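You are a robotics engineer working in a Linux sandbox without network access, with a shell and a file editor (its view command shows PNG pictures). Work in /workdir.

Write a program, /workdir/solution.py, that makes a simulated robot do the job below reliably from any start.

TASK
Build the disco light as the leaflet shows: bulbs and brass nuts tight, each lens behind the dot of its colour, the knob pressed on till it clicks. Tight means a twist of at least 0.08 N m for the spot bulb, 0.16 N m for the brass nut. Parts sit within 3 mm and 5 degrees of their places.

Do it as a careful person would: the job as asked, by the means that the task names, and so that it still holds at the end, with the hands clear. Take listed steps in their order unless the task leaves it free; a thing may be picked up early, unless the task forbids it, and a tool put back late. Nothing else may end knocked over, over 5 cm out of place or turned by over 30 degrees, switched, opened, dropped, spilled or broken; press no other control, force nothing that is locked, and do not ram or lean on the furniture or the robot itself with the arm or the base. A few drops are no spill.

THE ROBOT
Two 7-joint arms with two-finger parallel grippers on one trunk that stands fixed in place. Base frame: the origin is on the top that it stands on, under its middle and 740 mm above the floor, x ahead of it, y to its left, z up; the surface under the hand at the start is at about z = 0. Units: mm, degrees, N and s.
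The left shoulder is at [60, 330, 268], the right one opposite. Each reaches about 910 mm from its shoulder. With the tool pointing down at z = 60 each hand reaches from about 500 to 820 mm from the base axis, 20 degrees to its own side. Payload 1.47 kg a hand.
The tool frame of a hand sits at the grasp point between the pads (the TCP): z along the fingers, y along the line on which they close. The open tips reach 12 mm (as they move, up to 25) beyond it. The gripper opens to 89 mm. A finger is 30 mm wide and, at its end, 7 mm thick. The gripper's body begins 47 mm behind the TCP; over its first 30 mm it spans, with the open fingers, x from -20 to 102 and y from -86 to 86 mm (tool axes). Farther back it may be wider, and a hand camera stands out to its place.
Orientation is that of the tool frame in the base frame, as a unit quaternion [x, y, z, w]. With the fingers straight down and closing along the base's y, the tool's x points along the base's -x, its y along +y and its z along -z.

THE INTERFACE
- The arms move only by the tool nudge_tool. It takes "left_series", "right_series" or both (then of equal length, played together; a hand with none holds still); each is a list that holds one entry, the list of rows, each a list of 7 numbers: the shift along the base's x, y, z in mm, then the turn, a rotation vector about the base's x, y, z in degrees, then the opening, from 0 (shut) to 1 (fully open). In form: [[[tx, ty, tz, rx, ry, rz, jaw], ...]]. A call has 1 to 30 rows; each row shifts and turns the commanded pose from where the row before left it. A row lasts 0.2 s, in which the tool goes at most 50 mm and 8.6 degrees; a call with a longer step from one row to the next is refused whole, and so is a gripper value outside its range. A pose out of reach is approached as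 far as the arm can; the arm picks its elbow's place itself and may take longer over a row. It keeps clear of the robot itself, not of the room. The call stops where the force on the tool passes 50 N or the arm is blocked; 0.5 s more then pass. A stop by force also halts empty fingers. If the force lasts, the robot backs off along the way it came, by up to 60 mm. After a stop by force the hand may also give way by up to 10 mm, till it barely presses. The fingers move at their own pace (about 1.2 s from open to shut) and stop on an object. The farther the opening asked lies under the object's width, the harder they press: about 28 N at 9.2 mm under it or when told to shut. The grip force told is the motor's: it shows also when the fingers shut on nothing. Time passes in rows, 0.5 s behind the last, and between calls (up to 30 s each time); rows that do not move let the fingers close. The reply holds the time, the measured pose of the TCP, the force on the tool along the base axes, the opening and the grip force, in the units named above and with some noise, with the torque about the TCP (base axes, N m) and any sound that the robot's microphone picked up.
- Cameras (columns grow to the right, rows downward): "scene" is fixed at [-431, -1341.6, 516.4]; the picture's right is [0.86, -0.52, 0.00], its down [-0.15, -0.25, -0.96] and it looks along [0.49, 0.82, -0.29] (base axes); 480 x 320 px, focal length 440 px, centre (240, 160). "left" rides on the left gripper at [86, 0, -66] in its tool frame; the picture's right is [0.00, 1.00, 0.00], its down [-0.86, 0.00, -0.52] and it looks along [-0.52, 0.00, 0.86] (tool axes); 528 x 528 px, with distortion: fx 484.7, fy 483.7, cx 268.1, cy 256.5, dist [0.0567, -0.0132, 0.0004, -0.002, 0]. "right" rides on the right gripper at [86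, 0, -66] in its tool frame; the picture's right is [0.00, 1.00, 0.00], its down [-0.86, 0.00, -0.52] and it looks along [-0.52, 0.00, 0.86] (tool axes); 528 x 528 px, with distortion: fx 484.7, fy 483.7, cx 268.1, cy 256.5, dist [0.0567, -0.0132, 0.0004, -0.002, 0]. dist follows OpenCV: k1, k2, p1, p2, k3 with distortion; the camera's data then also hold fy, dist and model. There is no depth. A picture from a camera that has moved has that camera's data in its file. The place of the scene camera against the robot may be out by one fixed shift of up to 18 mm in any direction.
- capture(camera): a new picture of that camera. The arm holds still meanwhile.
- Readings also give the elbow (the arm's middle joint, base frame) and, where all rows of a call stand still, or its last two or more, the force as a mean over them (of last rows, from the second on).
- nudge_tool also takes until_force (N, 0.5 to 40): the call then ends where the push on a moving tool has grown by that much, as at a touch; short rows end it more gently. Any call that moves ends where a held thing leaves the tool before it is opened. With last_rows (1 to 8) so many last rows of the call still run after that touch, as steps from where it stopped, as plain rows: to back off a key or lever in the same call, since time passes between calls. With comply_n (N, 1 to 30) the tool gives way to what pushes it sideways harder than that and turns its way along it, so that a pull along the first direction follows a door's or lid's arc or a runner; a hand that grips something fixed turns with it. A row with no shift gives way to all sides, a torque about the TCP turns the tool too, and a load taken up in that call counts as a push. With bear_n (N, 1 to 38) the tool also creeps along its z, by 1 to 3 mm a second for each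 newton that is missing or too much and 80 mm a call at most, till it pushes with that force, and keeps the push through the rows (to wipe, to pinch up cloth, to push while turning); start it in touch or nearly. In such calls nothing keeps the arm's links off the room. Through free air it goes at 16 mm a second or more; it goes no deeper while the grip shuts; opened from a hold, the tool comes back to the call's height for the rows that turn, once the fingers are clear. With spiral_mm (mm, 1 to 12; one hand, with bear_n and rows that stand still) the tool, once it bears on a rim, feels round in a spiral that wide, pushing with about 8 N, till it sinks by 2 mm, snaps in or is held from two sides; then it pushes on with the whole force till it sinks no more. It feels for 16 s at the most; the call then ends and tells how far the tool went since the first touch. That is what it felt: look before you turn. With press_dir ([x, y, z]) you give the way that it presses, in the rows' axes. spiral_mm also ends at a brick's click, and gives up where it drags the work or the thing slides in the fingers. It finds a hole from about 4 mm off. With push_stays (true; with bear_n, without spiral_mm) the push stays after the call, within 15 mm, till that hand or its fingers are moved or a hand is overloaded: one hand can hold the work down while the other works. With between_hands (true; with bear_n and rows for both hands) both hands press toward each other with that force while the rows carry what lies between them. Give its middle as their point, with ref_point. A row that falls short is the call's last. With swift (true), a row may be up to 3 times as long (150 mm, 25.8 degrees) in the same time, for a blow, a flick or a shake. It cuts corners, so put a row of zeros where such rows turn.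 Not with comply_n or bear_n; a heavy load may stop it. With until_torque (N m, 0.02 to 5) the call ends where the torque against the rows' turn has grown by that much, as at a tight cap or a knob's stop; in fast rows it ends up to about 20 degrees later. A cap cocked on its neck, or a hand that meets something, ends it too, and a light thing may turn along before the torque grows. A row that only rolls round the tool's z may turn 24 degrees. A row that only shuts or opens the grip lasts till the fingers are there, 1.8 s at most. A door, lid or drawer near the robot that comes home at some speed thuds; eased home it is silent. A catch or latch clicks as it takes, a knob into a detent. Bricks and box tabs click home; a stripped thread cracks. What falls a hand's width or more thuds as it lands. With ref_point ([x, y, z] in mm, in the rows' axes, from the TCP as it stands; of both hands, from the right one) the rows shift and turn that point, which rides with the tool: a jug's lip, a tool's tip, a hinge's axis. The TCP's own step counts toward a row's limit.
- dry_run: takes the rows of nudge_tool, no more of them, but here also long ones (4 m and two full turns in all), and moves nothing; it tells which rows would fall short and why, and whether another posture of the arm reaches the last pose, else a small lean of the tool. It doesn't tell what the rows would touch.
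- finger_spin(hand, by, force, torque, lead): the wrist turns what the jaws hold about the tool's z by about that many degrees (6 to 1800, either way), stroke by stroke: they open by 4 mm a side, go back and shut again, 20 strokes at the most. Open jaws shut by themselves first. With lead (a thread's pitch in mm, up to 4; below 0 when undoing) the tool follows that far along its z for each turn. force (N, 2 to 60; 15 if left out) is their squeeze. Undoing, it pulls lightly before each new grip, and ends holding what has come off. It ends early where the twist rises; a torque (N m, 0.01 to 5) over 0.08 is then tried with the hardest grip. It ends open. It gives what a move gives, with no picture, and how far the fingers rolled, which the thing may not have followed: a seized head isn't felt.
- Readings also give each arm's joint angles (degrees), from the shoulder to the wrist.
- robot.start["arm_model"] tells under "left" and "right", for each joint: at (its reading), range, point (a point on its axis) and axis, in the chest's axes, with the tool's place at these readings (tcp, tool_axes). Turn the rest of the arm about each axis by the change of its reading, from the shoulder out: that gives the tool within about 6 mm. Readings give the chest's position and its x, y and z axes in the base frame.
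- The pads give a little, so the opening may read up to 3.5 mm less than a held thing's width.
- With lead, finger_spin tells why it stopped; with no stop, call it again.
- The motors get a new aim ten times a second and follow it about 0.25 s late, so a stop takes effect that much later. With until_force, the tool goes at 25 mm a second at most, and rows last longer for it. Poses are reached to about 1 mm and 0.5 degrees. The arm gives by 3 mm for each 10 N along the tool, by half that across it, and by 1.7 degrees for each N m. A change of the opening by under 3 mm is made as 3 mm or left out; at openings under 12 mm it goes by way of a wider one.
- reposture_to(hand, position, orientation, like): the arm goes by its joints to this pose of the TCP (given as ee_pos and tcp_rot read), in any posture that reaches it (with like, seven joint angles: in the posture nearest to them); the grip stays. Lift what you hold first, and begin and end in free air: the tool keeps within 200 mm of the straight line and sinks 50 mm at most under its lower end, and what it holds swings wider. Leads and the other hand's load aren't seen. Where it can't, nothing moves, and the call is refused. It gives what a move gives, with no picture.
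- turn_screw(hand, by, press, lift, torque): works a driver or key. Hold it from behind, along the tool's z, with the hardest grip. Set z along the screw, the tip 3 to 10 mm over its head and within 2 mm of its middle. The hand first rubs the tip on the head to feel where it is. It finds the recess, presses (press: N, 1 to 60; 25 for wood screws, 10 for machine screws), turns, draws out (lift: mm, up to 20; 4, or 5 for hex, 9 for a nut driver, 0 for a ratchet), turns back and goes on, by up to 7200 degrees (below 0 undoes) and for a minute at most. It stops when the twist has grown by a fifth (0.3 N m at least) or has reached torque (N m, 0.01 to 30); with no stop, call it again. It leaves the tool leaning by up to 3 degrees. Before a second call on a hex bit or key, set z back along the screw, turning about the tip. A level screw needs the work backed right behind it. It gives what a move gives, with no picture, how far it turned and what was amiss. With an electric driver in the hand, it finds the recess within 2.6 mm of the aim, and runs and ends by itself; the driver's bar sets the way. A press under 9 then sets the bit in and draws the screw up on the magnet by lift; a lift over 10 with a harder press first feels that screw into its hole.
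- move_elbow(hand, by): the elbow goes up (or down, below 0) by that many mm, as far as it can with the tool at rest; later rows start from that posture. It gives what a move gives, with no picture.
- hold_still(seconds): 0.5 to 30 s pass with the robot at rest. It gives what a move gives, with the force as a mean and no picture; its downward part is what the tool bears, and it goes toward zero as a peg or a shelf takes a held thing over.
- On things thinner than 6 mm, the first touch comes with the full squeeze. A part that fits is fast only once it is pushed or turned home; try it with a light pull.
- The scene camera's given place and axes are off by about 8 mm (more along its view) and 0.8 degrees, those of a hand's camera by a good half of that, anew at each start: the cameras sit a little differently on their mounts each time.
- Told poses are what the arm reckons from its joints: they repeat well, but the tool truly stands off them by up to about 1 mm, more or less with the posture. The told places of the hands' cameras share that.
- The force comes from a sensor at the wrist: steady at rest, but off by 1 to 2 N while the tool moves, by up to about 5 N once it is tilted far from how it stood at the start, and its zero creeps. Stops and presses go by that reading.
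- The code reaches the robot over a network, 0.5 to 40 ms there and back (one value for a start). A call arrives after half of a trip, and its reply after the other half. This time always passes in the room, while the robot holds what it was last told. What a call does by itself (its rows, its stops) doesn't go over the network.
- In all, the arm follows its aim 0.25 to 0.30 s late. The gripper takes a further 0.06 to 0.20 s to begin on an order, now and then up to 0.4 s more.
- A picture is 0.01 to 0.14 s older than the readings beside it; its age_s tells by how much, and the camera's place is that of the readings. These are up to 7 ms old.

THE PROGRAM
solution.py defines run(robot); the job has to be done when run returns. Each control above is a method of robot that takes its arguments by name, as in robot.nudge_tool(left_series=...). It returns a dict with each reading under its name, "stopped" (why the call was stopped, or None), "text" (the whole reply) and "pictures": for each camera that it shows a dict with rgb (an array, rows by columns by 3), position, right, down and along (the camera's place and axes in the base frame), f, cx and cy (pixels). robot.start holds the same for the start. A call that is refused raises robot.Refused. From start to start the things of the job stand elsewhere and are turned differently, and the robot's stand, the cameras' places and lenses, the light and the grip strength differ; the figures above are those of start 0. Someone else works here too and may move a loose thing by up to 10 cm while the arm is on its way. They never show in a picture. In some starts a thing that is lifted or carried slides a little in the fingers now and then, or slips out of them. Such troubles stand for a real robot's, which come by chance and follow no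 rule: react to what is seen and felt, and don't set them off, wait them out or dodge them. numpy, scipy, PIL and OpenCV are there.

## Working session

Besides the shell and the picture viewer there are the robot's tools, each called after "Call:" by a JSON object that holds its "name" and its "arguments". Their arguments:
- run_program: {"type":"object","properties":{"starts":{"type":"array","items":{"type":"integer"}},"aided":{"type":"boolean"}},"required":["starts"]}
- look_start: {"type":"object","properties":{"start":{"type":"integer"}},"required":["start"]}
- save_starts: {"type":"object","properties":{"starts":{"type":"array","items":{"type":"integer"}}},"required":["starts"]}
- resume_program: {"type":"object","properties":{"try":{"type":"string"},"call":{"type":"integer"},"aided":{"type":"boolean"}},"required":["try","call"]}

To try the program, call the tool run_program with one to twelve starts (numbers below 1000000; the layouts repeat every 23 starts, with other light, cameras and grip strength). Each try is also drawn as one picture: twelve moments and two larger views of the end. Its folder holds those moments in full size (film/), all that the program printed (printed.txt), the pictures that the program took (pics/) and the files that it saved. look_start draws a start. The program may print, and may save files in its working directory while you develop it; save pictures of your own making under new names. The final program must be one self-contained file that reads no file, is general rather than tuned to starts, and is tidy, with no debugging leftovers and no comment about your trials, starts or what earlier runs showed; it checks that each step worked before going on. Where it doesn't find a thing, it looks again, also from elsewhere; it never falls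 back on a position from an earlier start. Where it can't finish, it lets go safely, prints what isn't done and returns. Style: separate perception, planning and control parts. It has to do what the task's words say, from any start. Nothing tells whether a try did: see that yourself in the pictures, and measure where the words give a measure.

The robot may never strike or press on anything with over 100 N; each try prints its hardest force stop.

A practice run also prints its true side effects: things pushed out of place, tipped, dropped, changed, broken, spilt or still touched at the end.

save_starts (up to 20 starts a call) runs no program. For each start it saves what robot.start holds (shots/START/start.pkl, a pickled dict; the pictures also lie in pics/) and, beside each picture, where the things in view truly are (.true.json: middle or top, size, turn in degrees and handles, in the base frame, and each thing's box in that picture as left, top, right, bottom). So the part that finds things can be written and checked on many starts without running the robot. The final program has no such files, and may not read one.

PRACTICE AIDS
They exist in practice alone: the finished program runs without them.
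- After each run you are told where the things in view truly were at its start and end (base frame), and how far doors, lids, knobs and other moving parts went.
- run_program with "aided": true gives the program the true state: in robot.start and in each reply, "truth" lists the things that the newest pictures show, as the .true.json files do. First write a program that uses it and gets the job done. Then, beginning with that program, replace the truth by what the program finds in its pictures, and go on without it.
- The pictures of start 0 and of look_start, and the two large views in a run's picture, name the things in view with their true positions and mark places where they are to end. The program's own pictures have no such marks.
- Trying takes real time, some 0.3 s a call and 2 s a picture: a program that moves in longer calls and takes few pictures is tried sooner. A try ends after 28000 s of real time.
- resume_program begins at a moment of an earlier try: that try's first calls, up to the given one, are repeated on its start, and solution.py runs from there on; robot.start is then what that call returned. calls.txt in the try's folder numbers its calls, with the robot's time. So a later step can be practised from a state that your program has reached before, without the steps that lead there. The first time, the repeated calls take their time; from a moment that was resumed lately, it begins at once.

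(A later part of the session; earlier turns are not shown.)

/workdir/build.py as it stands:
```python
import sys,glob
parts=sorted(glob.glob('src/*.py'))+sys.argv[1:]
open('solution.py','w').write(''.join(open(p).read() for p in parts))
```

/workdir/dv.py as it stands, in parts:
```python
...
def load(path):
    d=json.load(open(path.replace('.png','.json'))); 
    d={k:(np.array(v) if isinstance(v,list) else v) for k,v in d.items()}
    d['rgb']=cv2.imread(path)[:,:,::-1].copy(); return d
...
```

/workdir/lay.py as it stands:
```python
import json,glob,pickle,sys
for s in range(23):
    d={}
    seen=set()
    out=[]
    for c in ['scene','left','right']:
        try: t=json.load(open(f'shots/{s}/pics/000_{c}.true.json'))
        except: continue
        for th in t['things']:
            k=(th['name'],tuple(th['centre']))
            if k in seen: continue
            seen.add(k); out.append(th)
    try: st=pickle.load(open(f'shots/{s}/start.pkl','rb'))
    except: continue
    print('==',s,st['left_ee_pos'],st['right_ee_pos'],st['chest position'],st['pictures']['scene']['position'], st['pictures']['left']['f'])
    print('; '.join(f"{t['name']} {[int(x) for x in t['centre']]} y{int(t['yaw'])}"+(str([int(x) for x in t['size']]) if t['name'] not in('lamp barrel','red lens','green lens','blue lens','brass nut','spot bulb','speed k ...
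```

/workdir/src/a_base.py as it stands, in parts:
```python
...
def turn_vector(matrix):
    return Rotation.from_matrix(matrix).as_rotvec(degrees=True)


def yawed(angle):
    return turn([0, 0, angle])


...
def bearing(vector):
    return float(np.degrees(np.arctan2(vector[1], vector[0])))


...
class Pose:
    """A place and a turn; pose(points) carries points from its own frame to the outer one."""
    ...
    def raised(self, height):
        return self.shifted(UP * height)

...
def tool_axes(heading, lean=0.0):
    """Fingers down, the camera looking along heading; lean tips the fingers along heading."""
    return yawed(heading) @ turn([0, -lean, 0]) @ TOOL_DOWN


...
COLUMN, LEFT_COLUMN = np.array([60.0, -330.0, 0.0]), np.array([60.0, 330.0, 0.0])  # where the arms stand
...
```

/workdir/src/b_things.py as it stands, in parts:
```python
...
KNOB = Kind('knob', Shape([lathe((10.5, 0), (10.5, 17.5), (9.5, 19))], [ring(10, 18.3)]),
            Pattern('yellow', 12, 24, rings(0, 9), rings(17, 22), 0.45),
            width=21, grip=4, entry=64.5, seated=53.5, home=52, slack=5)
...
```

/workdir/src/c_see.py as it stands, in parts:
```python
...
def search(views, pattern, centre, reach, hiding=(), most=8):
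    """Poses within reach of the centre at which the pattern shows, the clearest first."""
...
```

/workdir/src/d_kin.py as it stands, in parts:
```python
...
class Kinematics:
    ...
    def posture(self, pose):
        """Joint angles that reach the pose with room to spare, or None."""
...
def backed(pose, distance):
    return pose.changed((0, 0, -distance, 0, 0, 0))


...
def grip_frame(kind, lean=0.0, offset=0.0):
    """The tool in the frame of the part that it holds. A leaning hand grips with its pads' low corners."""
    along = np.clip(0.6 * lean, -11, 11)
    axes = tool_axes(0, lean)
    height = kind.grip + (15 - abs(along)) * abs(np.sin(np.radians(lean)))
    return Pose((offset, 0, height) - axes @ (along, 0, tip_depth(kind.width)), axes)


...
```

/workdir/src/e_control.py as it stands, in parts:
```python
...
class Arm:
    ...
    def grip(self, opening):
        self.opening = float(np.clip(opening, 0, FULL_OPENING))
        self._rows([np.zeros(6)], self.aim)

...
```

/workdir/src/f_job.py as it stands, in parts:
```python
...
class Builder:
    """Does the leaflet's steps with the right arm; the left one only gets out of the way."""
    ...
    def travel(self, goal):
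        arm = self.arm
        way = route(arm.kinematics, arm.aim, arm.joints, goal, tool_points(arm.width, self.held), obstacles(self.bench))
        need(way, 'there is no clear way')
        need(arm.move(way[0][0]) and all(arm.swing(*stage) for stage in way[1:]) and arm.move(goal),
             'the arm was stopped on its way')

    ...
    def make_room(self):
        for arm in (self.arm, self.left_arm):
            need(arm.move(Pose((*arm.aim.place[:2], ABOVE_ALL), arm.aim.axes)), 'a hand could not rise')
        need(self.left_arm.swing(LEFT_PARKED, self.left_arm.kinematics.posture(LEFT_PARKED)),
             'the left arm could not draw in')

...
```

```bash
cd /workdir; head -3 runs/021_start22/calls.txt | cut -c1-400; grep -n "^5[3-6]\b" runs/021_start22/calls.txt | cut -c1-900; grep "feel>move" runs/021_start22/spy.txt | cut -c1-250;  sed -n '/^45 /,/^126 /p' runs/021_start0/spy.txt | grep -v capture | grep -v "look_for" | cut -c1-250
```

```text
1 2.0 s nudge_tool
2 3.1 s nudge_tool
3 6.6 s reposture_to
53:53 90.2 s nudge_tool
54:54 90.2 s capture
55:55 91.0 s nudge_tool
56:56 92.4 s nudge_tool
55 t=91.0 nudge pick>feel>move p=[134.9, -414.6, 78.7] F=[0.3, 1.3, -0.8] w=34.4 g=0.1 q=[-69, -28, -1, 172, 11, 70, 13]  
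69 t=106.6 nudge pick>feel>move p=[134.7, -414.6, 79.4] F=[0.6, 1.4, -0.5] w=35.2 g=0.0 q=[-69, -28, -2, 171, 11, 71, 13]  
85 t=125.2 nudge pick>feel>move p=[135.2, -414.6, 77.3] F=[0.6, 1.0, -0.6] w=35.2 g=0.1 q=[-69, -28, -2, 172, 11, 70, 13]  
99 t=140.7 nudge pick>feel>move p=[134.7, -414.6, 78.5] F=[0.6, 1.4, -0.5] w=35.2 g=0.1 q=[-69, -28, -2, 171, 11, 70, 13]  
45 t=76.6 nudge pick>grip p=[290.9, -234.3, 215.0] F=[0.0, 0.1, -0.1] w=35.2 g=0.1 q=[22, -46, 1, 157, 1, 69, 119]  
46 t=78.0 nudge pick>travel>move p=[290.4, -234.6, 254.6] F=[-0.3, 0.1, -0.1] w=35.2 g=0.1 q=[21, -47, 1, 151, 1, 76, 119]  
47 t=79.8 repos pick>travel>swing p=[265.5, -394.5, 202.0] F=[0.0, 0.8, -0.1] w=35.2 g=0.1 q=[-22, -36, 0, 151, 4, 82, 64]  
48 t=81.7 repos pick>travel>swing p=[158.2, -473.4, 165.6] F=[0.0, 0.4, -0.2] w=35.2 g=0.0 q=[-62, -24, -2, 151, 6, 87, 9]  
49 t=82.6 nudge pick>travel>move p=[153.0, -451.2, 132.9] F=[0.3, 0.6, -0.2] w=35.2 g=0.0 q=[-61, -25, -2, 158, 6, 81, 10]  
51 t=83.9 nudge pick>move p=[140.7, -408.1, 68.0] F=[0.2, 0.6, -0.2] w=35.2 g=0.0 q=[-59, -24, -1, 171, 8, 68, 9]  
53 t=87.0 nudge pick>feel>move p=[140.7, -408.0, 57.8] F=[0.1, 0.5, -0.3] w=35.2 g=0.1 q=[6, -88, -88, 165, -55, 102, 70]  
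54 t=88.2 nudge pick>grip p=[140.7, -407.9, 57.7] F=[0.2, 0.4, -0.2] w=10.0 g=0.2 q=[6, -88, -88, 165, -55, 102, 70]  
55 t=89.4 nudge pick>grip p=[140.7, -407.9, 57.7] F=[0.1, 0.6, -0.3] w=35.2 g=0.1 q=[6, -88, -88, 165, -55, 102, 70]  
56 t=90.4 nudge pick>withdraw>move p=[140.6, -408.1, 87.9] F=[0.1, 0.4, -0.4] w=35.2 g=0.0 q=[7, -89, -80, 164, -48, 104, 71]  
57 t=91.5 nudge pick>withdraw>move p=[153.5, -454.3, 157.7] F=[0.2, 0.3, -0.3] w=35.2 g=0.0 q=[17, -86, -69, 151, -36, 109, 72]  
63 t=99.4 nudge pick>grip p=[346.0, -505.7, 392.2] F=[-0.4, -0.3, -0.2] w=35.2 g=0.0 q=[-32, -37, 0, 126, 0, 78, 0]  
64 t=100.9 repos pick>travel>swing p=[152.3, -451.1, 132.1] F=[0.3, 0.3, -0.3] w=35.2 g=0.0 q=[-61, -25, -3, 158, 6, 81, 9]  
66 t=102.1 nudge pick>move p=[141.3, -408.5, 68.1] F=[0.2, 0.3, 0.0] w=35.2 g=0.1 q=[-59, -24, -2, 170, 8, 68, 9]  
68 t=103.2 nudge pick>feel>move p=[141.5, -407.5, 62.8] F=[0.1, 0.3, -0.1] w=35.2 g=0.1 q=[-58, -22, -2, 171, 9, 66, 9]  
69 t=104.4 nudge pick>grip p=[141.5, -407.5, 62.8] F=[0.2, 0.3, -0.1] w=10.0 g=0.0 q=[-58, -22, -2, 171, 9, 66, 9]  
70 t=105.5 nudge pick>grip p=[141.5, -407.5, 62.8] F=[0.2, 0.2, 0.0] w=35.2 g=0.2 q=[-58, -22, -2, 171, 9, 66, 9]  
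71 t=108.1 nudge pick>withdraw>move p=[140.8, -407.9, 93.0] F=[0.4, 0.3, -0.2] w=35.2 g=0.1 q=[2, -70, -73, 166, -39, 92, 59]  
72 t=109.3 nudge pick>withdraw>move p=[154.0, -455.1, 163.1] F=[0.3, 0.1, -0.4] w=35.2 g=0.0 q=[9, -69, -65, 152, -29, 100, 60]  
78 t=116.8 nudge pick>grip p=[345.8, -505.6, 391.4] F=[-0.1, -0.5, -0.2] w=35.2 g=0.1 q=[-32, -37, 0, 126, 0, 78, 0]  
79 t=119.1 repos pick>travel>swing p=[153.8, -451.7, 132.9] F=[0.3, 0.2, -0.1] w=35.2 g=0.1 q=[-61, -25, -2, 158, 6, 81, 10]  
80 t=120.7 nudge pick>travel>move p=[152.7, -451.2, 132.7] F=[0.3, 0.2, 0.1] w=35.2 g=0.1 q=[-61, -25, -2, 158, 6, 81, 10]  
82 t=121.9 nudge pick>move p=[140.7, -408.4, 67.7] F=[0.4, 0.4, 0.2] w=35.2 g=0.0 q=[-59, -24, -2, 170, 8, 67, 9]  
84 t=125.3 nudge pick>feel>move p=[141.2, -408.3, 53.7] F=[0.4, 0.3, -0.1] w=35.2 g=0.0 q=[7, -92, -90, 165, -57, 105, 72]  
85 t=126.7 nudge pick>grip p=[141.2, -408.3, 53.7] F=[0.3, 0.2, -0.1] w=10.0 g=0.1 q=[7, -92, -90, 165, -57, 105, 72]  
86 t=127.8 nudge pick>grip p=[141.1, -408.2, 53.6] F=[0.4, 0.3, 0.0] w=35.2 g=0.0 q=[7, -92, -90, 165, -57, 105, 72]  
87 t=128.6 nudge pick>withdraw>move p=[141.0, -407.9, 56.9] F=[0.3, 0.2, -0.2] w=35.2 g=0.1 q=[7, -92, -89, 165, -57, 105, 72]  
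88 t=130.0 nudge pick>withdraw>move p=[153.6, -454.7, 153.2] F=[0.2, 0.6, -0.1] w=35.2 g=0.0 q=[18, -90, -70, 151, -38, 112, 75]  
94 t=137.8 nudge pick>grip p=[346.0, -505.8, 391.5] F=[-0.2, -0.5, -0.4] w=35.2 g=0.0 q=[-32, -37, 0, 127, 0, 78, 0]  
95 t=139.3 repos pick>travel>swing p=[152.1, -450.8, 132.0] F=[0.5, 0.2, -0.3] w=35.2 g=0.1 q=[-61, -25, -2, 158, 6, 81, 10]  
97 t=140.6 nudge pick>move p=[141.3, -407.8, 67.7] F=[0.3, 0.3, -0.2] w=35.2 g=0.0 q=[-59, -24, -2, 170, 8, 68, 9]  
99 t=143.0 nudge pick>feel>move p=[141.1, -407.6, 36.9] F=[0.2, 0.4, -0.2] w=35.2 g=0.0 q=[-44, -16, -18, 172, 5, 58, 12]  
100 t=144.4 nudge pick>grip p=[141.2, -407.6, 36.9] F=[0.2, 0.2, -0.2] w=20.1 g=25.0 q=[-43, -16, -18, 172, 4, 58, 12]  
     held off [-1.95 -0.42  0.76] tilt 0 vs 0
102 t=145.4 nudge pick>withdraw>move p=[140.7, -407.4, 67.0] F=[0.2, 0.1, -0.1] w=20.1 g=25.1 q=[-45, -25, -17, 171, 2, 67, 15]  
103 t=146.6 nudge pick>withdraw>move p=[153.6, -454.7, 135.9] F=[0.2, 0.0, -0.2] w=20.1 g=24.7 q=[-46, -26, -18, 157, 1, 81, 15]  
     held off [-1.32  0.2   0.32] tilt 0 vs 0
105 t=148.0 nudge put_on>travel>move p=[159.3, -476.3, 168.6] F=[0.4, 0.3, -0.4] w=20.1 g=24.9 q=[-46, -25, -18, 151, 1, 87, 15]  
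106 t=149.6 repos put_on>travel>swing p=[266.7, -412.9, 209.4] F=[0.4, 0.6, -0.1] w=20.1 g=24.4 q=[-14, -17, -9, 138, 0, 94, 6]  
107 t=151.1 repos put_on>travel>swing p=[314.6, -256.6, 245.0] F=[0.5, 0.4, 0.0] w=20.1 g=24.9 q=[16, -10, 1, 125, -1, 100, -2]  
108 t=152.2 nudge put_on>travel>move p=[271.1, -271.5, 178.9] F=[0.4, 0.4, -0.2] w=20.1 g=24.5 q=[16, -15, 1, 141, -1, 89, -2]  
     held off [-1.09 -0.44  1.36] tilt 1 vs 0
110 t=153.5 nudge put_on>move p=[225.1, -286.4, 109.2] F=[0.7, 0.6, 0.1] w=20.1 g=24.6 q=[15, -16, 1, 156, -1, 76, -2]  
     held off [-1.52 -0.34  0.8 ] tilt 1 vs 0
112 t=154.3 nudge put_on>move p=[225.5, -286.8, 104.8] F=[0.5, 0.5, 0.0] w=20.1 g=24.4 q=[15, -16, 1, 156, -1, 75, -2]  
113 t=156.0 nudge put_on>feel>move p=[225.8, -286.4, 98.6] F=[0.8, 1.0, -0.2] w=20.1 g=24.7 q=[15, -15, 1, 156, -1, 73, -1]  stopped in row 6 (right hand): the force on the tool changed by as much as was asked; the commanded pose now lies on the row'
114 t=173.8 nudge put_on>seek_hole p=[225.7, -285.4, 90.1] F=[5.0, -16.3, 7.2] w=20.1 g=24.9 q=[15, -12, 2, 156, -1, 72, 0]  
115 t=175.8 nudge let_go>grip p=[225.6, -285.5, 90.3] F=[0.6, 0.5, -0.2] w=34.9 g=0.0 q=[15, -12, 2, 156, -1, 72, 0]  
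117 t=176.6 nudge let_go>withdraw>move p=[223.5, -280.7, 106.5] F=[0.6, 0.9, -0.6] w=34.9 g=0.0 q=[15, -15, 2, 155, 0, 76, -1]  
118 t=177.8 nudge let_go>withdraw>move p=[271.6, -266.7, 176.6] F=[0.6, 0.5, -0.2] w=34.9 g=0.1 q=[15, -13, 2, 140, 0, 89, -1]  
119 t=179.2 nudge press_knob>grip p=[271.8, -266.8, 176.6] F=[0.6, 0.4, -0.1] w=0.0 g=22.6 q=[15, -13, 2, 140, 0, 89, -1]  
120 t=180.3 nudge press_knob>move p=[220.4, -286.5, 107.6] F=[0.7, 0.6, -0.3] w=0.0 g=22.9 q=[15, -17, 2, 157, -1, 75, -2]  
121 t=181.9 nudge press_knob>feel>move p=[219.9, -287.1, 100.9] F=[0.7, 0.5, 0.8] w=0.0 g=21.9 q=[15, -16, 2, 157, -1, 74, -2]  stopped in row 5 (right hand): the force on the tool changed by as much as was asked; the commanded pose now lies on the r
122 t=185.5 nudge press_knob>press p=[221.3, -286.9, 99.1] F=[-2.0, -0.7, 17.1] w=0.0 g=21.9 q=[15, -16, 2, 157, -1, 74, -2] {'heard': 'snap'} 
123 t=186.3 nudge press_knob>withdraw>move p=[220.0, -287.0, 113.3] F=[0.6, 0.4, -0.3] w=0.0 g=22.9 q=[15, -18, 2, 156, -1, 77, -2]  
124 t=187.5 nudge press_knob>withdraw>move p=[266.7, -271.5, 185.1] F=[0.7, 0.4, -0.2] w=0.0 g=22.9 q=[15, -16, 2, 141, -1, 90, -2]  
126 t=190.1 nudge pick>grip p=[266.5, -271.5, 184.6] F=[0.6, 0.4, -0.2] w=52.9 g=0.0 q=[15, -16, 2, 141, -1, 90, -2]  
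```

```bash
cd /workdir; cat > dev_p1.py <<'E'

def rowto(a,b,jaw): return [*map(float,b.place-a.place),*map(float,turn_vector(b.axes@a.axes.T)),jaw]
def run(robot):
    np.set_printoptions(precision=1,suppress=True,linewidth=200)
    B=Builder(robot); B.make_room(); arm=B.arm
    arm.grip(35)
    knob=np.array([135,-398.5,0.])
    rad=bearing(COLUMN-knob)
    hov=backed((Pose(knob,yawed(rad))*grip_frame(KNOB,35)).raised(130),85)
    B.travel(hov)
    first=True
    for lean in (35,27,20):
      for off in (-48,-30,-15,0,15,30,48):
        low=Pose(knob,yawed(rad+off))*grip_frame(KNOB,lean)
        ps=[arm.aim,backed(low.raised(30),85),low.raised(30),low]
        r=robot.dry_run(right_series=[[rowto(a,b,35/89) for a,b in zip(ps,ps[1:])]])
        if first: print(r.keys()); first=False
        print(lean,off,arm.kinematics.posture(low),r['text'][:420])
E
python3 build.py dev_p1.py
```

```text
(no output)
```

Call:
{"name": "run_program", "arguments": {"starts": [22]}}

```text
start 22: the program ran to its end; ended at 11 s after 26 calls; force stops 0; side effects: none; picture: runs/022_start22/film.png
truly, at the start (base frame, mm): disco light case middle [203.0, -202.0, 73.0], turned -87.0 degrees; lamp barrel middle [320.0, -425.0, 38.0], turned -7.0 degrees; red lens middle [191.0, -586.0, 14.0], turned -22.0 degrees; lamp barrel middle [307.0, -510.0, 38.0], turned 4.0 degrees; green lens middle [341.0, -332.0, 14.0], turned 11.0 degrees; lamp barrel middle [392.0, -588.0, 38.0], turned 26.0 degrees; blue lens middle [209.0, -468.0, 14.0], turned 6.0 degrees; front plate middle [316.0, 169.0, 16.0], turned -104.0 degrees; spot bulb middle [165.0, 142.0, 38.0], turned 6.0 degrees; spot bulb middle [172.0, 82.0, 38.0], turned 6.0 degrees; spot bulb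 middle [179.0, 22.0, 38.0], turned 6.0 degrees; brass nut middle [149.0, -492.0, 8.0], turned 13.0 degrees; brass nut middle [59.0, -498.0, 8.0], turned 27.0 degrees; speed knob middle [135.0, -398.0, 10.0], turned -10.0 degrees; leaflet middle [539.0, -267.0, 133.0], turned -82.0 degrees; plate rest middle [316.0, 169.0, 7.0], turned -104.0 degrees
truly, at the end (base frame, mm): disco light case middle [203.0, -202.0, 73.0], turned -87.0 degrees; lamp barrel middle [320.0, -425.0, 38.0], turned -7.0 degrees; red lens middle [191.0, -586.0, 14.0], turned -22.0 degrees; lamp barrel middle [307.0, -510.0, 38.0], turned 4.0 degrees; green lens middle [341.0, -332.0, 14.0], turned 11.0 degrees; lamp barrel middle [392.0, -588.0, 38.0], turned 26.0 degrees; blue lens middle [209.0, -468.0, 14.0], turned 6.0 degrees; front plate middle [316.0, 169.0, 16.0], turned -104.0 degrees; spot bulb middle [165.0, 142.0, 38.0], turned 6.0 degrees; spot bulb middle [172.0, 82.0, 38.0], turned 6.0 degrees; spot bulb middle [179.0, 22.0, 38.0], turned 6.0 degrees; brass nut middle [149.0, -492.0, 8.0], turned 13.0 degrees; brass nut middle [59.0, -498.0, 8.0], turned 27.0 degrees; speed knob middle [135.0, -398.0, 10.0], turned -10.0 degrees; leaflet middle [539.0, -267.0, 133.0], turned -82.0 degrees
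0 [-55.4 -27.9  -1.4 179.5   8.   54.7   9.8] right hand would fall short: row 2, 3 (row 2: the arm would meet the robot's body; short by 15.0 mm and 0.0 degrees; another posture of the arm reaches the last pose)
27 -15 [-48.9 -26.3  -0.7 178.5   4.   54.7   4.8] right hand would fall short: row 3 (row 3: the arm would meet the robot's body; short by 28.0 mm and 0.0 degrees; another posture of the arm reaches the last pose)
27 0 [-42.4 -25.8  -0.  178.1  -0.   54.7  -0. ] right hand would fall short: row 3 (row 3: the arm would meet the robot's body; short by 26.0 mm and 0.0 degrees; another posture of the arm reaches the last pose)
27 15 [-35.9 -26.3   0.7 178.5  -4.1  54.7  -4.8] right hand would fall short: row 2, 3 (row 2: the arm would meet the robot's body; short by 15.0 mm and 0.0 degrees; another posture of the arm reaches the last pose)
27 30 [-29.4 -27.9   1.4 179.5  -8.   54.7  -9.8] right hand would fall short: row 2, 3 (row 2: the arm would meet the robot's body; short by 25.0 mm and 0.0 degrees; no clear posture reaches the last pose from here)
27 48 None right hand would fall short: row 2, 3 (row 2: the arm would meet the robot's body; short by 39.0 mm and 0.0 degrees; no clear posture reaches the last pose from here)
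20 -48 None right hand would fall short: row 2, 3 (row 2: the arm would meet the robot's body; short by 41.0 mm and 0.0 degrees; no clear posture reaches the last pose from here)
20 -30 None right hand would fall short: row 2, 3 (row 2: the arm would meet the robot's body; short by 24.0 mm and 0.0 degrees; no clear posture reaches the last pose from here)
20 -15 None right hand would fall short: row 2, 3 (row 2: the arm would meet the robot's body; short by 11.0 mm and 0.0 degrees; another posture of the arm reaches the last pose)
20 0 None right hand would fall short: row 2, 3 (row 2: the arm would meet the robot's body; short by 7.0 mm and 0.0 degrees; another posture of the arm reaches the last pose)
20 15 None right hand would fall short: row 2, 3 (row 2: the arm would meet the robot's body; short by 23.0 mm and 0.0 degrees; no clear posture reaches the last pose from here)
20 30 None right hand would fall short: row 2, 3 (row 2: the arm would meet the robot's body; short by 37.0 mm and 0.0 degrees; no clear posture reaches the last pose from here)
20 48 None right hand would fall short: row 2, 3 (row 2: the arm would meet the robot's body; short by 49.0 mm and 0.0 degrees; no clear posture reaches the last pose from here)
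```

```bash
cd /workdir; cut -c1-260 runs/022_start22/printed.txt | head -12; python3 - <<'E'
import pickle
st=pickle.load(open('shots/22/start.pkl','rb'))
print(st.keys()); print(st['arm_model']['right'])
E
python3 lay.py | head -60
```

```text
dict_keys(['stopped', 'text', 'right hand would fall short', 'pictures'])
35 -48 [-67.  -17.8  -1.7 174.8  14.3  56.8  10.5] right hand would fall short: row 2, 3 (row 2: the arm would meet the robot's body; short by 19.0 mm and 0.0 degrees; no clear posture reaches the last pose from here; it does with the tool turned by [-15.0, 0.
35 -30 [-57.8 -15.   -1.  172.4   9.1  57.2   6.5] right hand would fall short: row 2, 3 (row 2: the arm would meet the robot's body; short by 8.0 mm and 0.0 degrees; another posture of the arm reaches the last pose)
35 -15 [-50.1 -13.8  -0.5 171.2   4.5  57.5   3.2] every row is in reach
35 0 [-42.4 -13.4  -0.  170.8  -0.   57.6  -0. ] every row is in reach
35 15 [-34.7 -13.8   0.5 171.2  -4.6  57.5  -3.2] right hand would fall short: row 2, 3 (row 2: the arm would meet the robot's body; short by 8.0 mm and 0.0 degrees; another posture of the arm reaches the last pose)
35 30 [-27.1 -15.    1.  172.4  -9.1  57.2  -6.5] right hand would fall short: row 2, 3 (row 2: the arm would meet the robot's body; short by 17.0 mm and 0.0 degrees; no clear posture reaches the last pose from here; it does with the tool turned by [6.0, -12.0
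35 48 [-17.9 -17.7   1.6 174.8 -14.3  56.7 -10.5] right hand would fall short: row 2, 3 (row 2: the arm would meet the robot's body; short by 27.0 mm and 0.0 degrees; no clear posture reaches the last pose from here)
27 -48 None right hand would fall short: row 2, 3 (row 2: the arm would meet the robot's body; short by 28.0 mm and 0.0 degrees; no clear posture reaches the last pose from here)
27 -30 [-55.4 -27.9  -1.4 179.5   8.   54.7   9.8] right hand would fall short: row 2, 3 (row 2: the arm would meet the robot's body; short by 15.0 mm and 0.0 degrees; another posture of the arm reaches the last pose)
27 -15 [-48.9 -26.3  -0.7 178.5   4.   54.7   4.8] right hand would fall short: row 3 (row 3: the arm would meet the robot's body; short by 28.0 mm and 0.0 degrees; another posture of the arm reaches the last pose)
27 0 [-42.4 -25.8  -0.  178.1  -0.   54.7  -0. ] right hand would fall short: row 3 (row 3: the arm would meet the robot's body; short by 26.0 mm and 0.0 degrees; another posture of the arm reaches the last pose)
dict_keys(['stopped', 'text', 't', 'left_ee_pos', 'left_tcp_rot', 'left_ft_force', 'left_torque', 'left_gripper_width', 'left_grasp_force', 'left_joint angles', 'left_elbow', 'right_ee_pos', 'right_tcp_rot', 'right_ft_force', 'right_torque', 'right_gripper_width', 'right_grasp_force', 'right_joint angles', 'right_elbow', 'chest position', 'chest axes', 'pictures', 'arm_model'])
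{'at': [-85.7, -12.33, -2.97, 132.06, -0.74, 60.32, 91.79], 'range': [[-175.0, 175.0], [-116.0, 118.0], [-175.0, 175.0], [-3.0, 181.0], [-175.0, 175.0], [-95.0, 178.0], [-175.0, 175.0]], 'point': [[60.0, -330.0, 0.0], [60.0, -330.0, 0.0], [55.3, -267.6, 286.3], [56.4, -318.9, 297.5], [65.8, -654.6, 194.8], [65.8, -654.6, 194.8], [68.1, -730.4, 97.7]], 'axis': [[0.0, 0.0, 1.0], [0.9972, 0.0749, 0.0], [-0.016, 0.2129, 0.9769], [0.9996, 0.0244, 0.0111], [0.0266, -0.8678, -0.4961], [0.9995, 0.0307, -0.0001], [-0.0001, 0.0012, -1.0]], 'slides': [False, False, False, False, False, False, False], 'tcp': [68.1, -730.3, -52.1], 'tool_axes': [[-1.0, 0.0006, 0.0001], [0.0006, 1.0, 0.0012], [-0.0001, 0.0012, -1.0]]}
== 0 [384.2, -75.2, 303.3] [68.0, -730.9, 287.7] [0.0, -0.1, 267.9] [ -431.  -1341.6   516.4] 484.7
blue lens [283, -555, 14] y-1; brass nut [168, -454, 8] y-29; brass nut [159, -513, 8] y-34; bulb block [118, -56, 13] y-85[170, 60, 26]; disco light case [256, -249, 73] y-87[310, 130, 147]; front plate [234, 118, 16] y-78[300, 58, 4]; green lens [275, -475, 14] y1; lamp barrel [375, -472, 38] y-12; lamp barrel [471, -552, 38] y29; lamp barrel [371, -630, 38] y21; leaflet [527, -147, 133] y-85[420, 193, 265]; plate rest [234, 118, 7] y-78[232, 80, 14]; red lens [169, -585, 14] y-22; speed knob [139, -398, 10] y12; spot bulb [112, 4, 38] y5; spot bulb [118, -56, 38] y5
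== 1 [512.2, -19.3, 301.1] [68.4, -730.5, 303.7] [-0.0, 0.1, 267.8] [ -432.5 -1002.5   459.9] 484.7
blue lens [216, -560, 14] y6; brass nut [94, -418, 8] y10; brass nut [144, -559, 8] y0; disco light case [322, -253, 73] y-82[310, 130, 147]; filter packet [670, 280, 15] y-85[130, 130, 30]; front plate [406, 106, 16] y-117[300, 58, 4]; green lens [275, -465, 14] y0; lamp barrel [358, -474, 38] y-1; lamp barrel [357, -548, 38] y0; lamp barrel [409, -624, 38] y-16; leaflet [543, -295, 133] y-87[420, 193, 265]; red lens [287, -665, 14] y18; speed knob [214, -487, 10] y4; spot bulb [118, 84, 38] y12; spot bulb [130, 25, 38] y12; spot bulb [143, -34, 38] y12
== 2 [387.6, -54.4, 294.4] [68.2, -730.2, 342.4] [-0.1, 0.1, 268.1] [-351.5 -978.5  489.3] 484.7
blue lens [336, -530, 14] y14; brass nut [126, -412, 8] y7; brass nut [177, -615, 8] y-30; disco light case [324, -247, 73] y-88[310, 130, 147]; front plate [286, 125, 16] y-82[300, 58, 4]; green lens [309, -449, 14] y7; lamp barrel [454, -453, 38] y-20; lamp barrel [462, -558, 38] y15; lamp barrel [387, -640, 38] y7; leaflet [581, -133, 133] y-80[420, 193, 265]; plate rest [286, 125, 7] y-82[232, 80, 14]; red lens [272, -653, 14] y20; speed knob [244, -457, 10] y11; spot bulb [132, 38, 38] y-8; spot bulb [124, -21, 38] y-8; spot bulb [115, -80, 38] y-8
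== 3 [388.4, -44.5, 335.0] [68.6, -730.5, 270.0] [0.1, -0.1, 268.0] [ -841.7 -1524.9   720.5] 484.7
blue lens [280, -510, 14] y3; brass nut [112, -447, 8] y-31; brass nut [126, -512, 8] y22; disco light case [335, -248, 73] y-81[310, 130, 147]; front plate [374, 116, 16] y-82[300, 58, 4]; green lens [184, -345, 14] y15; lamp barrel [373, -465, 38] y17; lamp barrel [426, -569, 38] y1; lamp barrel [377, -645, 38] y-20; leaflet [569, -179, 133] y-94[420, 193, 265]; plate rest [374, 116, 7] y-82[232, 80, 14]; red lens [300, -618, 14] y-3; speed knob [241, -450, 10] y20; spot bulb [157, 53, 38] y17; spot bulb [175, -5, 38] y17; spot bulb [192, -62, 38] y17
== 4 [462.7, -3.6, 272.6] [68.5, -730.6, 366.8] [0.0, -0.1, 268.0] [ -224.3 -1133.8   390.5] 484.7
blue lens [278, -597, 14] y17; brass nut [155, -514, 8] y-29; brass nut [79, -538, 8] y18; disco light case [256, -251, 73] y-80[310, 130, 147]; filter packet [670, 280, 15] y-85[130, 130, 30]; front plate [448, 100, 16] y-112[300, 58, 4]; green lens [274, -465, 14] y2; lamp barrel [359, -476, 38] y5; lamp barrel [361, -552, 38] y8; lamp barrel [403, -635, 38] y3; leaflet [567, -344, 133] y-91[420, 193, 265]; plate rest [448, 100, 7] y-112[232, 80, 14]; red lens [149, -600, 14] y8; speed knob [214, -465, 10] y15
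== 5 [388.3, -50.5, 278.9] [68.3, -730.4, 368.9] [0.0, 0.1, 268.0] [   84.4 -1223.2   431.1] 484.7
blue lens [286, -499, 14] y11; brass nut [169, -512, 8] y34; brass nut [179, -576, 8] y2; bulb block [138, 34, 13] y-74[170, 60, 26]; disco light case [317, -252, 73] y-79[310, 130, 147]; front plate [437, 100, 16] y-84[300, 58, 4]; green lens [162, -375, 14] y26; lamp barrel [401, -469, 38] y-6; lamp barrel [372, -552, 38] y16; lamp barrel [462, -641, 38] y9; plate rest [437, 100, 7] y-84[232, 80, 14]; red lens [234, -669, 14] y33; speed knob [199, -454, 10] y20; spot bulb [122, 92, 38] y16; spot bulb [138, 34, 38] y16; spot bulb [154, -24, 38] y16
== 6 [388.1, -52.4, 326.0] [68.2, -730.4, 289.2] [-0.0, -0.1, 267.9] [  170.3 -1182.7   513.7] 484.7
blue lens [249, -572, 14] y-1; brass nut [130, -435, 8] y15; brass nut [138, -530, 8] y-18; bulb block [199, 36, 13] y-110[170, 60, 26]; disco light case [291, -254, 73] y-83[310, 130, 147]; front plate [397, 90, 16] y-111[300, 58, 4]; green lens [275, -472, 14] y-4; lamp barrel [427, -450, 38] y11; lamp barrel [391, -542, 38] y-24; lamp barrel [421, -627, 38] y-16; plate rest [397, 90, 7] y-111[232, 80, 14]; red lens [250, -650, 14] y2; speed knob [174, -364, 10] y-19; spot bulb [220, 92, 38] y-20; spot bulb [199, 36, 38] y-20; spot bulb [178, -20, 38] y-20
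== 7 [461.3, -32.1, 285.2] [368.7, -524.0, 326.9] [0.0, -0.1, 268.1] [  552.9 -1080.7   469.5] 484.7
blue lens [423, -435, 14] y26; brass nut [285, -431, 8] y32; brass nut [521, -492, 8] y48; disco light case [303, -187, 73] y-55[310, 130, 147]; front plate [62, 84, 16] y-47[300, 58, 4]; green lens [450, -345, 14] y51; lamp barrel [520, -282, 38] y15; lamp barrel [608, -315, 38] y24; lamp barrel [695, -385, 38] y40; leaflet [506, -23, 133] y-48[420, 193, 265]; red lens [598, -427, 14] y15; speed knob [377, -389, 10] y9; spot bulb [-3, -142, 38] y62; spot bulb [50, -170, 38] y62; spot bulb [103, -199, 38] y62
== 8 [316.0, -52.3, 368.7] [69.4, -730.1, 294.4] [-0.0, -0.1, 268.1] [-86.8 -22.6 763.3] 484.7
blue lens [267, -569, 14] y-7; brass nut [94, -585, 8] y-29; bulb block [136, 39, 13] y-77[170, 60, 26]; disco light case [286, -248, 73] y-79[310, 130, 147]; front plate [327, 104, 16] y-87[300, 58, 4]; green lens [275, -465, 14] y0; lamp barrel [376, -473, 38] y7; lamp barrel [350, -556, 38] y-4; lamp barrel [444, -618, 38] y5; leaflet [532, -170, 133] y-98[420, 193, 265]; plate rest [327, 104, 7] y-87[232, 80, 14]; red lens [164, -567, 14] y-20; spot bulb [123, 98, 38] y13; spot bulb [136, 39, 38] y13; spot bulb [150, -19, 38] y13
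== 9 [388.2, -51.3, 316.3] [68.2, -730.3, 282.2] [-0.1, 0.1, 268.1] [-420.4 -947.   487.9] 484.7
blue lens [221, -566, 14] y-15; brass nut [135, -444, 8] y-35; brass nut [343, -584, 8] y-7; bulb block [140, 15, 13] y-105[170, 60, 26]; disco light case [297, -248, 73] y-87[310, 130, 147]; front plate [365, 97, 16] y-108[300, 58, 4]; green lens [281, -476, 14] y-4; lamp barrel [365, -475, 38] y-2; lamp barrel [445, -555, 38] y-23; lamp barrel [362, -653, 38] y30; plate rest [365, 97, 7] y-108[232, 80, 14]; red lens [199, -659, 14] y14; speed knob [212, -456, 10] y37; spot bulb [156, 73, 38] y-15; spot bulb [140, 15, 38] y-15; spot bulb [124, -43, 38] y-15
== 10 [462.3, -17.8, 283.1] [68.0, -730.4, 331.0] [0.1, -0.1, 267.9] [ -664.9 -1698.4   517.4] 484.7
blue lens [291, -543, 14] y1; brass nut [103, -491, 8] y28; brass nut [206, -599, 8] y39; bulb block [148, -71, 13] y-84[170, 60, 26]; disco light case [334, -255, 73] y-99[310, 130, 147]; green lens [275, -465, 14] y0; lamp barrel [352, -470, 38] y4; lamp barrel [375, -560, 38] y-4; lamp barrel [404, -665, 38] y-2; leaflet [560, -292, 133] y-94[420, 193, 265]; red lens [191, -531, 14] y24; speed knob [156, -338, 10] y27; spot bulb [141, -11, 38] y6
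== 11 [385.8, -67.0, 332.9] [352.1, -527.5, 283.4] [0.0, -0.1, 268.1] [ 944.  -750.5  449.2] 484.7
blue lens [532, -429, 14] y50; brass nut [312, -472, 8] y37; brass nut [414, -487, 8] y39; disco light case [308, -190, 73] y-40[310, 130, 147]; front plate [101, 104, 16] y-56[300, 58, 4]; green lens [449, -341, 14] y51; lamp barrel [526, -282, 38] y44; lamp barrel [577, -359, 38] y45; lamp barrel [658, -319, 38] y48; leaflet [558, -7, 133] y-29[420, 193, 265]; red lens [499, -508, 14] y57; speed knob [296, -397, 10] y54; spot bulb [9, -143, 38] y53; spot bulb [57, -179, 38] y53; spot bulb [105, -215, 38] y53
== 12 [318.0, -40.4, 369.0] [389.8, -508.9, 284.4] [-0.0, 0.0, 268.1] [ 825.1 -973.6  369.9] 484.7
blue lens [348, -405, 14] y52; brass nut [372, -465, 8] y59; brass nut [415, -490, 8] y37; bulb block [93, -161, 13] y-30[170, 60, 26]; disco light case [330, -146, 73] y-45[310, 130, 147]; front plate [132, 121, 16] y-40[300, 58, 4]; green lens [302, -346, 14] y44; lamp barrel [544, -201, 38] y46; lamp barrel [610, -303, 38] y62; lamp barrel [632, -422, 38] y36; leaflet [653, -35, 133] y-44[420, 193, 265]; red lens [573, -516, 14] y18; speed knob [438, -375, 10] y78; spot bulb [41, -131, 38] y60; spot bulb [93, -161, 38] y60; spot bulb [145, -191, 38] y60
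== 13 [462.0, -31.6, 324.6] [352.0, -488.7, 353.3] [-0.0, 0.1, 268.2] [  631.7 -1063.7   407.3] 484.7
blue lens [478, -421, 14] y40; brass nut [361, -447, 8] y8; brass nut [373, -529, 8] y54; disco light case [318, -186, 73] y-44[310, 130, 147]; front plate [127, 112, 16] y-40[300, 58, 4]; green lens [305, -374, 14] y34; lamp barrel [543, -248, 38] y31; lamp barrel [609, -308, 38] y74; lamp barrel [708, -335, 38] y83; leaflet [529, 67, 133] y-52[420, 193, 265]; red lens [539, -531, 14] y53; speed knob [225, -359, 10] y8; spot bulb [40, -158, 38] y59; spot bulb [91, -189, 38] y59; spot bulb [142, -220, 38] y59
== 14 [387.2, -58.3, 334.4] [68.5, -730.4, 299.3] [-0.1, -0.1, 268.0] [-86.5 -23.6 763.7] 484.7
blue lens [396, -459, 14] y9; brass nut [179, -622, 8] y17; bulb block [180, 32, 13] y-52[170, 60, 26]; disco light case [303, -253, 73] y-93[310, 130, 147]; front plate [363, 96, 16] y-92[300, 58, 4]; green lens [175, -364, 14] y28; lamp barrel [455, -368, 38] y0; lamp barrel [388, -546, 38] y-15; lamp barrel [351, -641, 38] y-26; leaflet [620, -160, 133] y-95[420, 193, 265]; plate rest [363, 96, 7] y-92[232, 80, 14]; red lens [242, -634, 14] y-17; spot bulb [143, 80, 38] y38; spot bulb [180, 32, 38] y38; spot bulb [217, -15, 38] y38
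== 15 [387.1, -55.8, 301.4] [68.2, -730.2, 326.9] [-0.0, 0.1, 268.0] [  209.6 -1199.6   340.7] 484.7
blue lens [281, -544, 14] y0; brass nut [191, -507, 8] y-7; brass nut [90, -531, 8] y-35; disco light case [273, -246, 73] y-81[310, 130, 147]; front plate [368, 126, 16] y-94[300, 58, 4]; green lens [287, -469, 14] y-16; lamp barrel [407, -473, 38] y9; lamp barrel [354, -560, 38] y0; lamp barrel [358, -672, 38] y-21; leaflet [587, -221, 133] y-79[420, 193, 265]; plate rest [368, 126, 7] y-94[232, 80, 14]; red lens [163, -574, 14] y36; speed knob [122, -401, 10] y-36; spot bulb [157, 105, 38] y32; spot bulb [188, 54, 38] y32; spot bulb [220, 4, 38] y32
== 16 [528.7, -11.9, 283.3] [68.2, -730.2, 278.5] [-0.0, -0.0, 267.9] [ -604.7 -1229.1   402.8] 484.7
blue lens [207, -544, 14] y14; brass nut [149, -448, 8] y-25; brass nut [121, -509, 8] y13; disco light case [238, -246, 73] y-103[310, 130, 147]; filter packet [670, 280, 15] y-85[130, 130, 30]; front plate [311, 137, 16] y-80[300, 58, 4]; green lens [288, -473, 14] y15; lamp barrel [386, -414, 38] y26; lamp barrel [470, -536, 38] y21; lamp barrel [397, -653, 38] y0; leaflet [543, -271, 133] y-89[420, 193, 265]; red lens [306, -648, 14] y-32; speed knob [209, -478, 10] y-4; spot bulb [195, 119, 38] y-9; spot bulb [186, 60, 38] y-9; spot bulb [177, 0, 38] y-9
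== 17 [462.4, -15.2, 349.3] [68.6, -730.9, 356.9] [-0.0, 0.1, 267.9] [362.7 702.1 353.3] 484.7
blue lens [320, -559, 14] y13; brass nut [114, -450, 8] y-1; brass nut [84, -540, 8] y-17; disco light case [285, -250, 73] y-80[310, 130, 147]; front plate [334, 99, 16] y-96[300, 58, 4]; green lens [275, -474, 14] y6; lamp barrel [394, -476, 38] y-3; lamp barrel [404, -555, 38] y24; lamp barrel [362, -675, 38] y-7; leaflet [580, -131, 133] y-107[420, 193, 265]; plate rest [334, 99, 7] y-96[232, 80, 14]; red lens [195, -595, 14] y19; speed knob [156, -326, 10] y12; spot bulb [157, 96, 38] y9; spot bulb [166, 37, 38] y9; spot bulb [175, -22, 38] y9
== 18 [389.3, -42.7, 286.7] [68.0, -730.3, 322.9] [-0.1, -0.2, 268.1] [ -735.2 -2217.7   517.8] 484.7
blue lens [282, -584, 14] y-2; brass nut [190, -497, 8] y-2; brass nut [193, -581, 8] y-27; bulb block [131, -48, 13] y-100[170, 60, 26]; disco light case [299, -255, 73] y-87[310, 130, 147]; front plate [304, 74, 16] y-84[300, 58, 4]; green lens [289, -462, 14] y7; lamp barrel [368, -474, 38] y16; lamp barrel [394, -554, 38] y-7; lamp barrel [487, -525, 38] y-37; leaflet [610, -120, 133] y-90[420, 193, 265]; plate rest [304, 74, 7] y-84[232, 80, 14]; red lens [334, -656, 14] y6
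== 19 [385.5, -71.8, 319.9] [68.6, -730.4, 357.4] [0.1, -0.1, 268.0] [ -382.7 -1005.7   410.9] 484.7
blue lens [231, -581, 14] y15; brass nut [103, -443, 8] y-6; brass nut [162, -614, 8] y30; bulb block [189, 43, 13] y-57[170, 60, 26]; disco light case [283, -239, 73] y-89[310, 130, 147]; front plate [446, 27, 16] y-101[300, 58, 4]; green lens [281, -441, 14] y7; lamp barrel [462, -432, 38] y-19; lamp barrel [363, -490, 38] y0; lamp barrel [465, -592, 38] y-14; leaflet [626, -282, 133] y-90[420, 193, 265]; plate rest [446, 27, 7] y-101[232, 80, 14]; red lens [362, -671, 14] y2; speed knob [190, -383, 10] y-1; spot bulb [157, 94, 38] y33; spot bulb [189, 43, 38] y33
== 20 [462.6, -14.4, 286.4] [68.3, -730.5, 344.4] [0.2, -0.0, 268.2] [ -616.5 -1139.8   613.6] 484.7
blue lens [255, -570, 14] y-32; brass nut [200, -499, 8] y2; brass nut [164, -575, 8] y-27; bulb block [209, 55, 13] y-81[170, 60, 26]; disco light case [297, -248, 73] y-89[310, 130, 147]; front plate [328, 80, 16] y-89[300, 58, 4]; green lens [329, -471, 14] y-15; lamp barrel [409, -466, 38] y-8; lamp barrel [345, -555, 38] y-1; lamp barrel [477, -573, 38] y-37; leaflet [600, -159, 133] y-95[420, 193, 265]; red lens [345, -639, 14] y-22; speed knob [149, -382, 10] y34; spot bulb [200, 114, 38] y9; spot bulb [209, 55, 38] y9; spot bulb [219, -4, 38] y9
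== 21 [388.7, -48.9, 331.3] [68.3, -730.1, 326.4] [-0.2, -0.0, 268.1] [  -39.3 -1140.3   464.6] 484.7
blue lens [296, -551, 14] y-40; brass nut [90, -434, 8] y-9; brass nut [151, -539, 8] y-16; bulb block [163, -6, 13] y-123[170, 60, 26]; disco light case [323, -243, 73] y-89[310, 130, 147]; front plate [354, 132, 16] y-80[300, 58, 4]; green lens [207, -385, 14] y-2; lamp barrel [414, -477, 38] y-7; lamp barrel [382, -558, 38] y0; lamp barrel [477, -610, 38] y4; leaflet [582, -151, 133] y-77[420, 193, 265]; plate rest [354, 132, 7] y-80[232, 80, 14]; red lens [319, -641, 14] y-15; speed knob [157, -307, 10] y28; spot bulb [196, 44, 38] y-33; spot bulb [163, -6, 38] y-33
== 22 [462.4, -5.8, 360.2] [68.1, -730.3, 216.0] [-0.1, -0.0, 268.1] [-419.6 -964.3  438.5] 484.7
blue lens [209, -468, 14] y6; brass nut [149, -492, 8] y13; brass nut [59, -498, 8] y27; disco light case [203, -202, 73] y-87[310, 130, 147]; front plate [316, 169, 16] y-104[300, 58, 4]; green lens [341, -332, 14] y11; lamp barrel [320, -425, 38] y-7; lamp barrel [307, -510, 38] y4; lamp barrel [392, -588, 38] y26; leaflet [539, -267, 133] y-82[420, 193, 265]; plate rest [316, 169, 7] y-104[232, 80, 14]; red lens [191, -586, 14] y-22; speed knob [135, -398, 10] y-10; spot bulb [165, 142, 38] y6; spot bulb [172, 82, 38] y6; spot bulb [179, 22, 38] y6
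```

```bash
cd /workdir; cat > dev_p1.py <<'E'

def rowto(a,b,jaw): return [*map(float,b.place-a.place),*map(float,turn_vector(b.axes@a.axes.T)),jaw]
def run(robot):
    import pickle
    B=Builder(robot); B.make_room(); arm=B.arm
    out=[]
    for opening,bear in ((35,-42),(66,-42),(35,0)):
      arm.grip(opening)
      hov=Pose(COLUMN+yawed(bear)@(300,0,250),tool_axes(bear+180,20))
      B.travel(hov)
      full=(opening,bear)==(35,-42)
      for lean in (0,10,20,27,35,45) if full else (10,35):
       for off in (-90,-60,-30,-15,0,15,30,60,90) if full else (-30,0,30):
        for z in (30,60,100,170) if full else (30,100):
          ax=tool_axes(bear+180+off,lean)
          ps=[arm.aim,Pose(COLUMN+yawed(bear)@(300,0,z),ax),Pose(COLUMN+yawed(bear)@(40,0,z),ax)]
          r=robot.dry_run(right_series=[[rowto(a,b,opening/89) for a,b in zip(ps,ps[1:])]])
          out.append((opening,bear,lean,off,z,r['text']))
    pickle.dump(out,open('out.pkl','wb'))
E
python3 build.py dev_p1.py
```

```text
(no output)
```

Call:
{"name": "run_program", "arguments": {"starts": [22], "aided": true}}

```text
start 22: the program ran to its end; ended at 19 s after 249 calls; force stops 0; side effects: none; picture: runs/023_start22/film.png
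truly, at the start (base frame, mm): disco light case middle [203.0, -202.0, 73.0], turned -87.0 degrees; lamp barrel middle [320.0, -425.0, 38.0], turned -7.0 degrees; red lens middle [191.0, -586.0, 14.0], turned -22.0 degrees; lamp barrel middle [307.0, -510.0, 38.0], turned 4.0 degrees; green lens middle [341.0, -332.0, 14.0], turned 11.0 degrees; lamp barrel middle [392.0, -588.0, 38.0], turned 26.0 degrees; blue lens middle [209.0, -468.0, 14.0], turned 6.0 degrees; front plate middle [316.0, 169.0, 16.0], turned -104.0 degrees; spot bulb middle [165.0, 142.0, 38.0], turned 6.0 degrees; spot bulb middle [172.0, 82.0, 38.0], turned 6.0 degrees; spot bulb middle [179.0, 22.0, 38.0], turned 6.0 degrees; brass nut middle [149.0, -492.0, 8.0], turned 13.0 degrees; brass nut middle [59.0, -498.0, 8.0], turned 27.0 degrees; speed knob middle [135.0, -398.0, 10.0], turned -10.0 degrees; leaflet middle [539.0, -267.0, 133.0], turned -82.0 degrees; plate rest middle [316.0, 169.0, 7.0], turned -104.0 degrees
truly, at the end (base frame, mm): disco light case middle [203.0, -202.0, 73.0], turned -87.0 degrees; lamp barrel middle [320.0, -425.0, 38.0], turned -7.0 degrees; red lens middle [191.0, -586.0, 14.0], turned -22.0 degrees; lamp barrel middle [307.0, -510.0, 38.0], turned 4.0 degrees; green lens middle [341.0, -332.0, 14.0], turned 11.0 degrees; lamp barrel middle [392.0, -588.0, 38.0], turned 26.0 degrees; blue lens middle [209.0, -468.0, 14.0], turned 6.0 degrees; front plate middle [316.0, 169.0, 16.0], turned -104.0 degrees; spot bulb middle [165.0, 142.0, 38.0], turned 6.0 degrees; spot bulb middle [172.0, 82.0, 38.0], turned 6.0 degrees; spot bulb middle [179.0, 22.0, 38.0], turned 6.0 degrees; brass nut middle [149.0, -492.0, 8.0], turned 13.0 degrees; brass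 nut middle [59.0, -498.0, 8.0], turned 27.0 degrees; speed knob middle [135.0, -398.0, 10.0], turned -10.0 degrees; leaflet middle [539.0, -267.0, 133.0], turned -82.0 degrees
```

```bash
cd /workdir; python3 - <<'E'
import pickle,re,collections
out=pickle.load(open('runs/023_start22/out.pkl','rb'))
print(collections.Counter(re.sub(r'[\d.]+','#',t.split(';')[0]) for *_,t in out))
T=collections.defaultdict(dict)
for o,b,l,off,z,t in out:
    m=re.search(r'row (\d): (.*?); short by ([\d.]+) mm and ([\d.]+)',t)
    s='  ok ' if not m else (f"{40+float(m[3]):4.0f}{'b' if 'body' in m[2] else 'j'}" if m[1]=='2' else ' r1 '+('b' if 'body' in m[2] else 'j'))
    T[(o,b,l,z)][off]=s
for k,v in T.items(): print(f'{str(k):22}',' '.join(v.values()))
E
```

```text
Counter({"right hand would fall short: row # (row #: the arm would meet the robot's body": 183, 'right hand would fall short: row # (row #: joint # at its end (# is at the shoulder)': 40, 'right hand would fall short: row # (row #: joint #, # at its end (# is at the shoulder)': 17})
(35, -42, 0, 30)        181j  181j  181j  181j  179j  181j  181j  179j  181j
(35, -42, 0, 60)        167j  166j  167j  166j  166j  166j  166j  166j  167j
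(35, -42, 0, 100)       141b  139j  139j  139j  139j  139j  139j  139j  141b
(35, -42, 0, 170)       133b  121b  117b  127b  127b  127b  128b  120b  133b
(35, -42, 10, 30)       181b  158b  138j  138j  136j  138j  138j  147j  169j
(35, -42, 10, 60)       165j  137j  121j  117j  114j  115j  118j  133j  165j
(35, -42, 10, 100)      140b  116j  112b  112b  109b  112b  110b  123b  142b
(35, -42, 10, 170)      144b  113b  105b  112b  112b  112b  116b  112b  133b
(35, -42, 20, 30)       155j  120b  101b   98b   97b  100b  105b  127b  149j
(35, -42, 20, 60)       143j  113b  115b  112j  102b  111j  112b  116b  143b
(35, -42, 20, 100)      154b  113b  109b  102b  102b  108b  112b  115b  140b
(35, -42, 20, 170)      132b  106b  102b   97b   96b  100b  104b  106b  133b
(35, -42, 27, 30)       143b  119b  101b   94j   94j  100b  105b  121b  148b
(35, -42, 27, 60)       137b  113j  110b  105b  105b  110b  113b  113j  140b
(35, -42, 27, 100)      137b  113b  110b  105b  105b  110b  113b  113b  140b
(35, -42, 27, 170)      131b  106b  105b  100b   96b  102b  106b  106b  132b
(35, -42, 35, 30)       147b  109b  101b   96b   96b  101b  106b  116b  147b
(35, -42, 35, 60)       135b  114b  113b  106b  106b  112b  114b  114b  142b
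(35, -42, 35, 100)      135b  114b  112b  106b  106b  112b  114b  113b  139b
(35, -42, 35, 170)      131b  106b  106b  101b   98b  104b  108b  108b  132b
(35, -42, 45, 30)       135b  109b  104b   98b   98b  104b  108b  112b  146b
(35, -42, 45, 60)       131b  116b  114b  109b  108b  113b  116b  114b  143b
(35, -42, 45, 100)      131b  113b  110b  105b  104b  110b  113b  113b  136b
(35, -42, 45, 170)      129b  108b  108b  104b  100b  105b  109b  108b  131b
(66, -42, 10, 30)       138j  136j  138j
(66, -42, 10, 100)      112b  109b  115b
(66, -42, 35, 30)       102b   93b  112b
(66, -42, 35, 100)      108b   97b  116b
(35, 0, 10, 30)         138j  136j  138j
(35, 0, 10, 100)        112b  109b  112b
(35, 0, 35, 30)         109b   98b  109b
(35, 0, 35, 100)        119b  109b  119b
```

```bash
cd /workdir; cat > dev_p1.py <<'E'

def rowto(a,b,jaw): return [*map(float,b.place-a.place),*map(float,turn_vector(b.axes@a.axes.T)),jaw]
def run(robot):
    import pickle
    B=Builder(robot); B.make_room(); arm=B.arm
    out=[]
    for opening in (35,21):
     arm.grip(opening)
     for bear in (-90,-70,-45,-20,0,15,45,75) if opening==35 else (-45,0):
      hov=Pose(COLUMN+yawed(bear)@(300,0,250),tool_axes(bear+180,20))
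      B.travel(hov)
      for lean in (25,35,50):
       for off in (-20,0,20):
        for z in (25,30,35,40,50,60,70,85,100,130) if off==0 else (30,40,60,100):
          ax=tool_axes(bear+180+off,lean)
          ps=[arm.aim,Pose(COLUMN+yawed(bear)@(200,0,z),ax),Pose(COLUMN+yawed(bear)@(130,0,z),ax),Pose(COLUMN+yawed(bear)@(70,0,z),ax)]
          r=robot.dry_run(right_series=[[rowto(a,b,opening/89) for a,b in zip(ps,ps[1:])]])
          out.append((opening,bear,lean,off,z,r['text']))
    pickle.dump(out,open('out.pkl','wb'))
E
python3 build.py dev_p1.py
```

```text
(no output)
```

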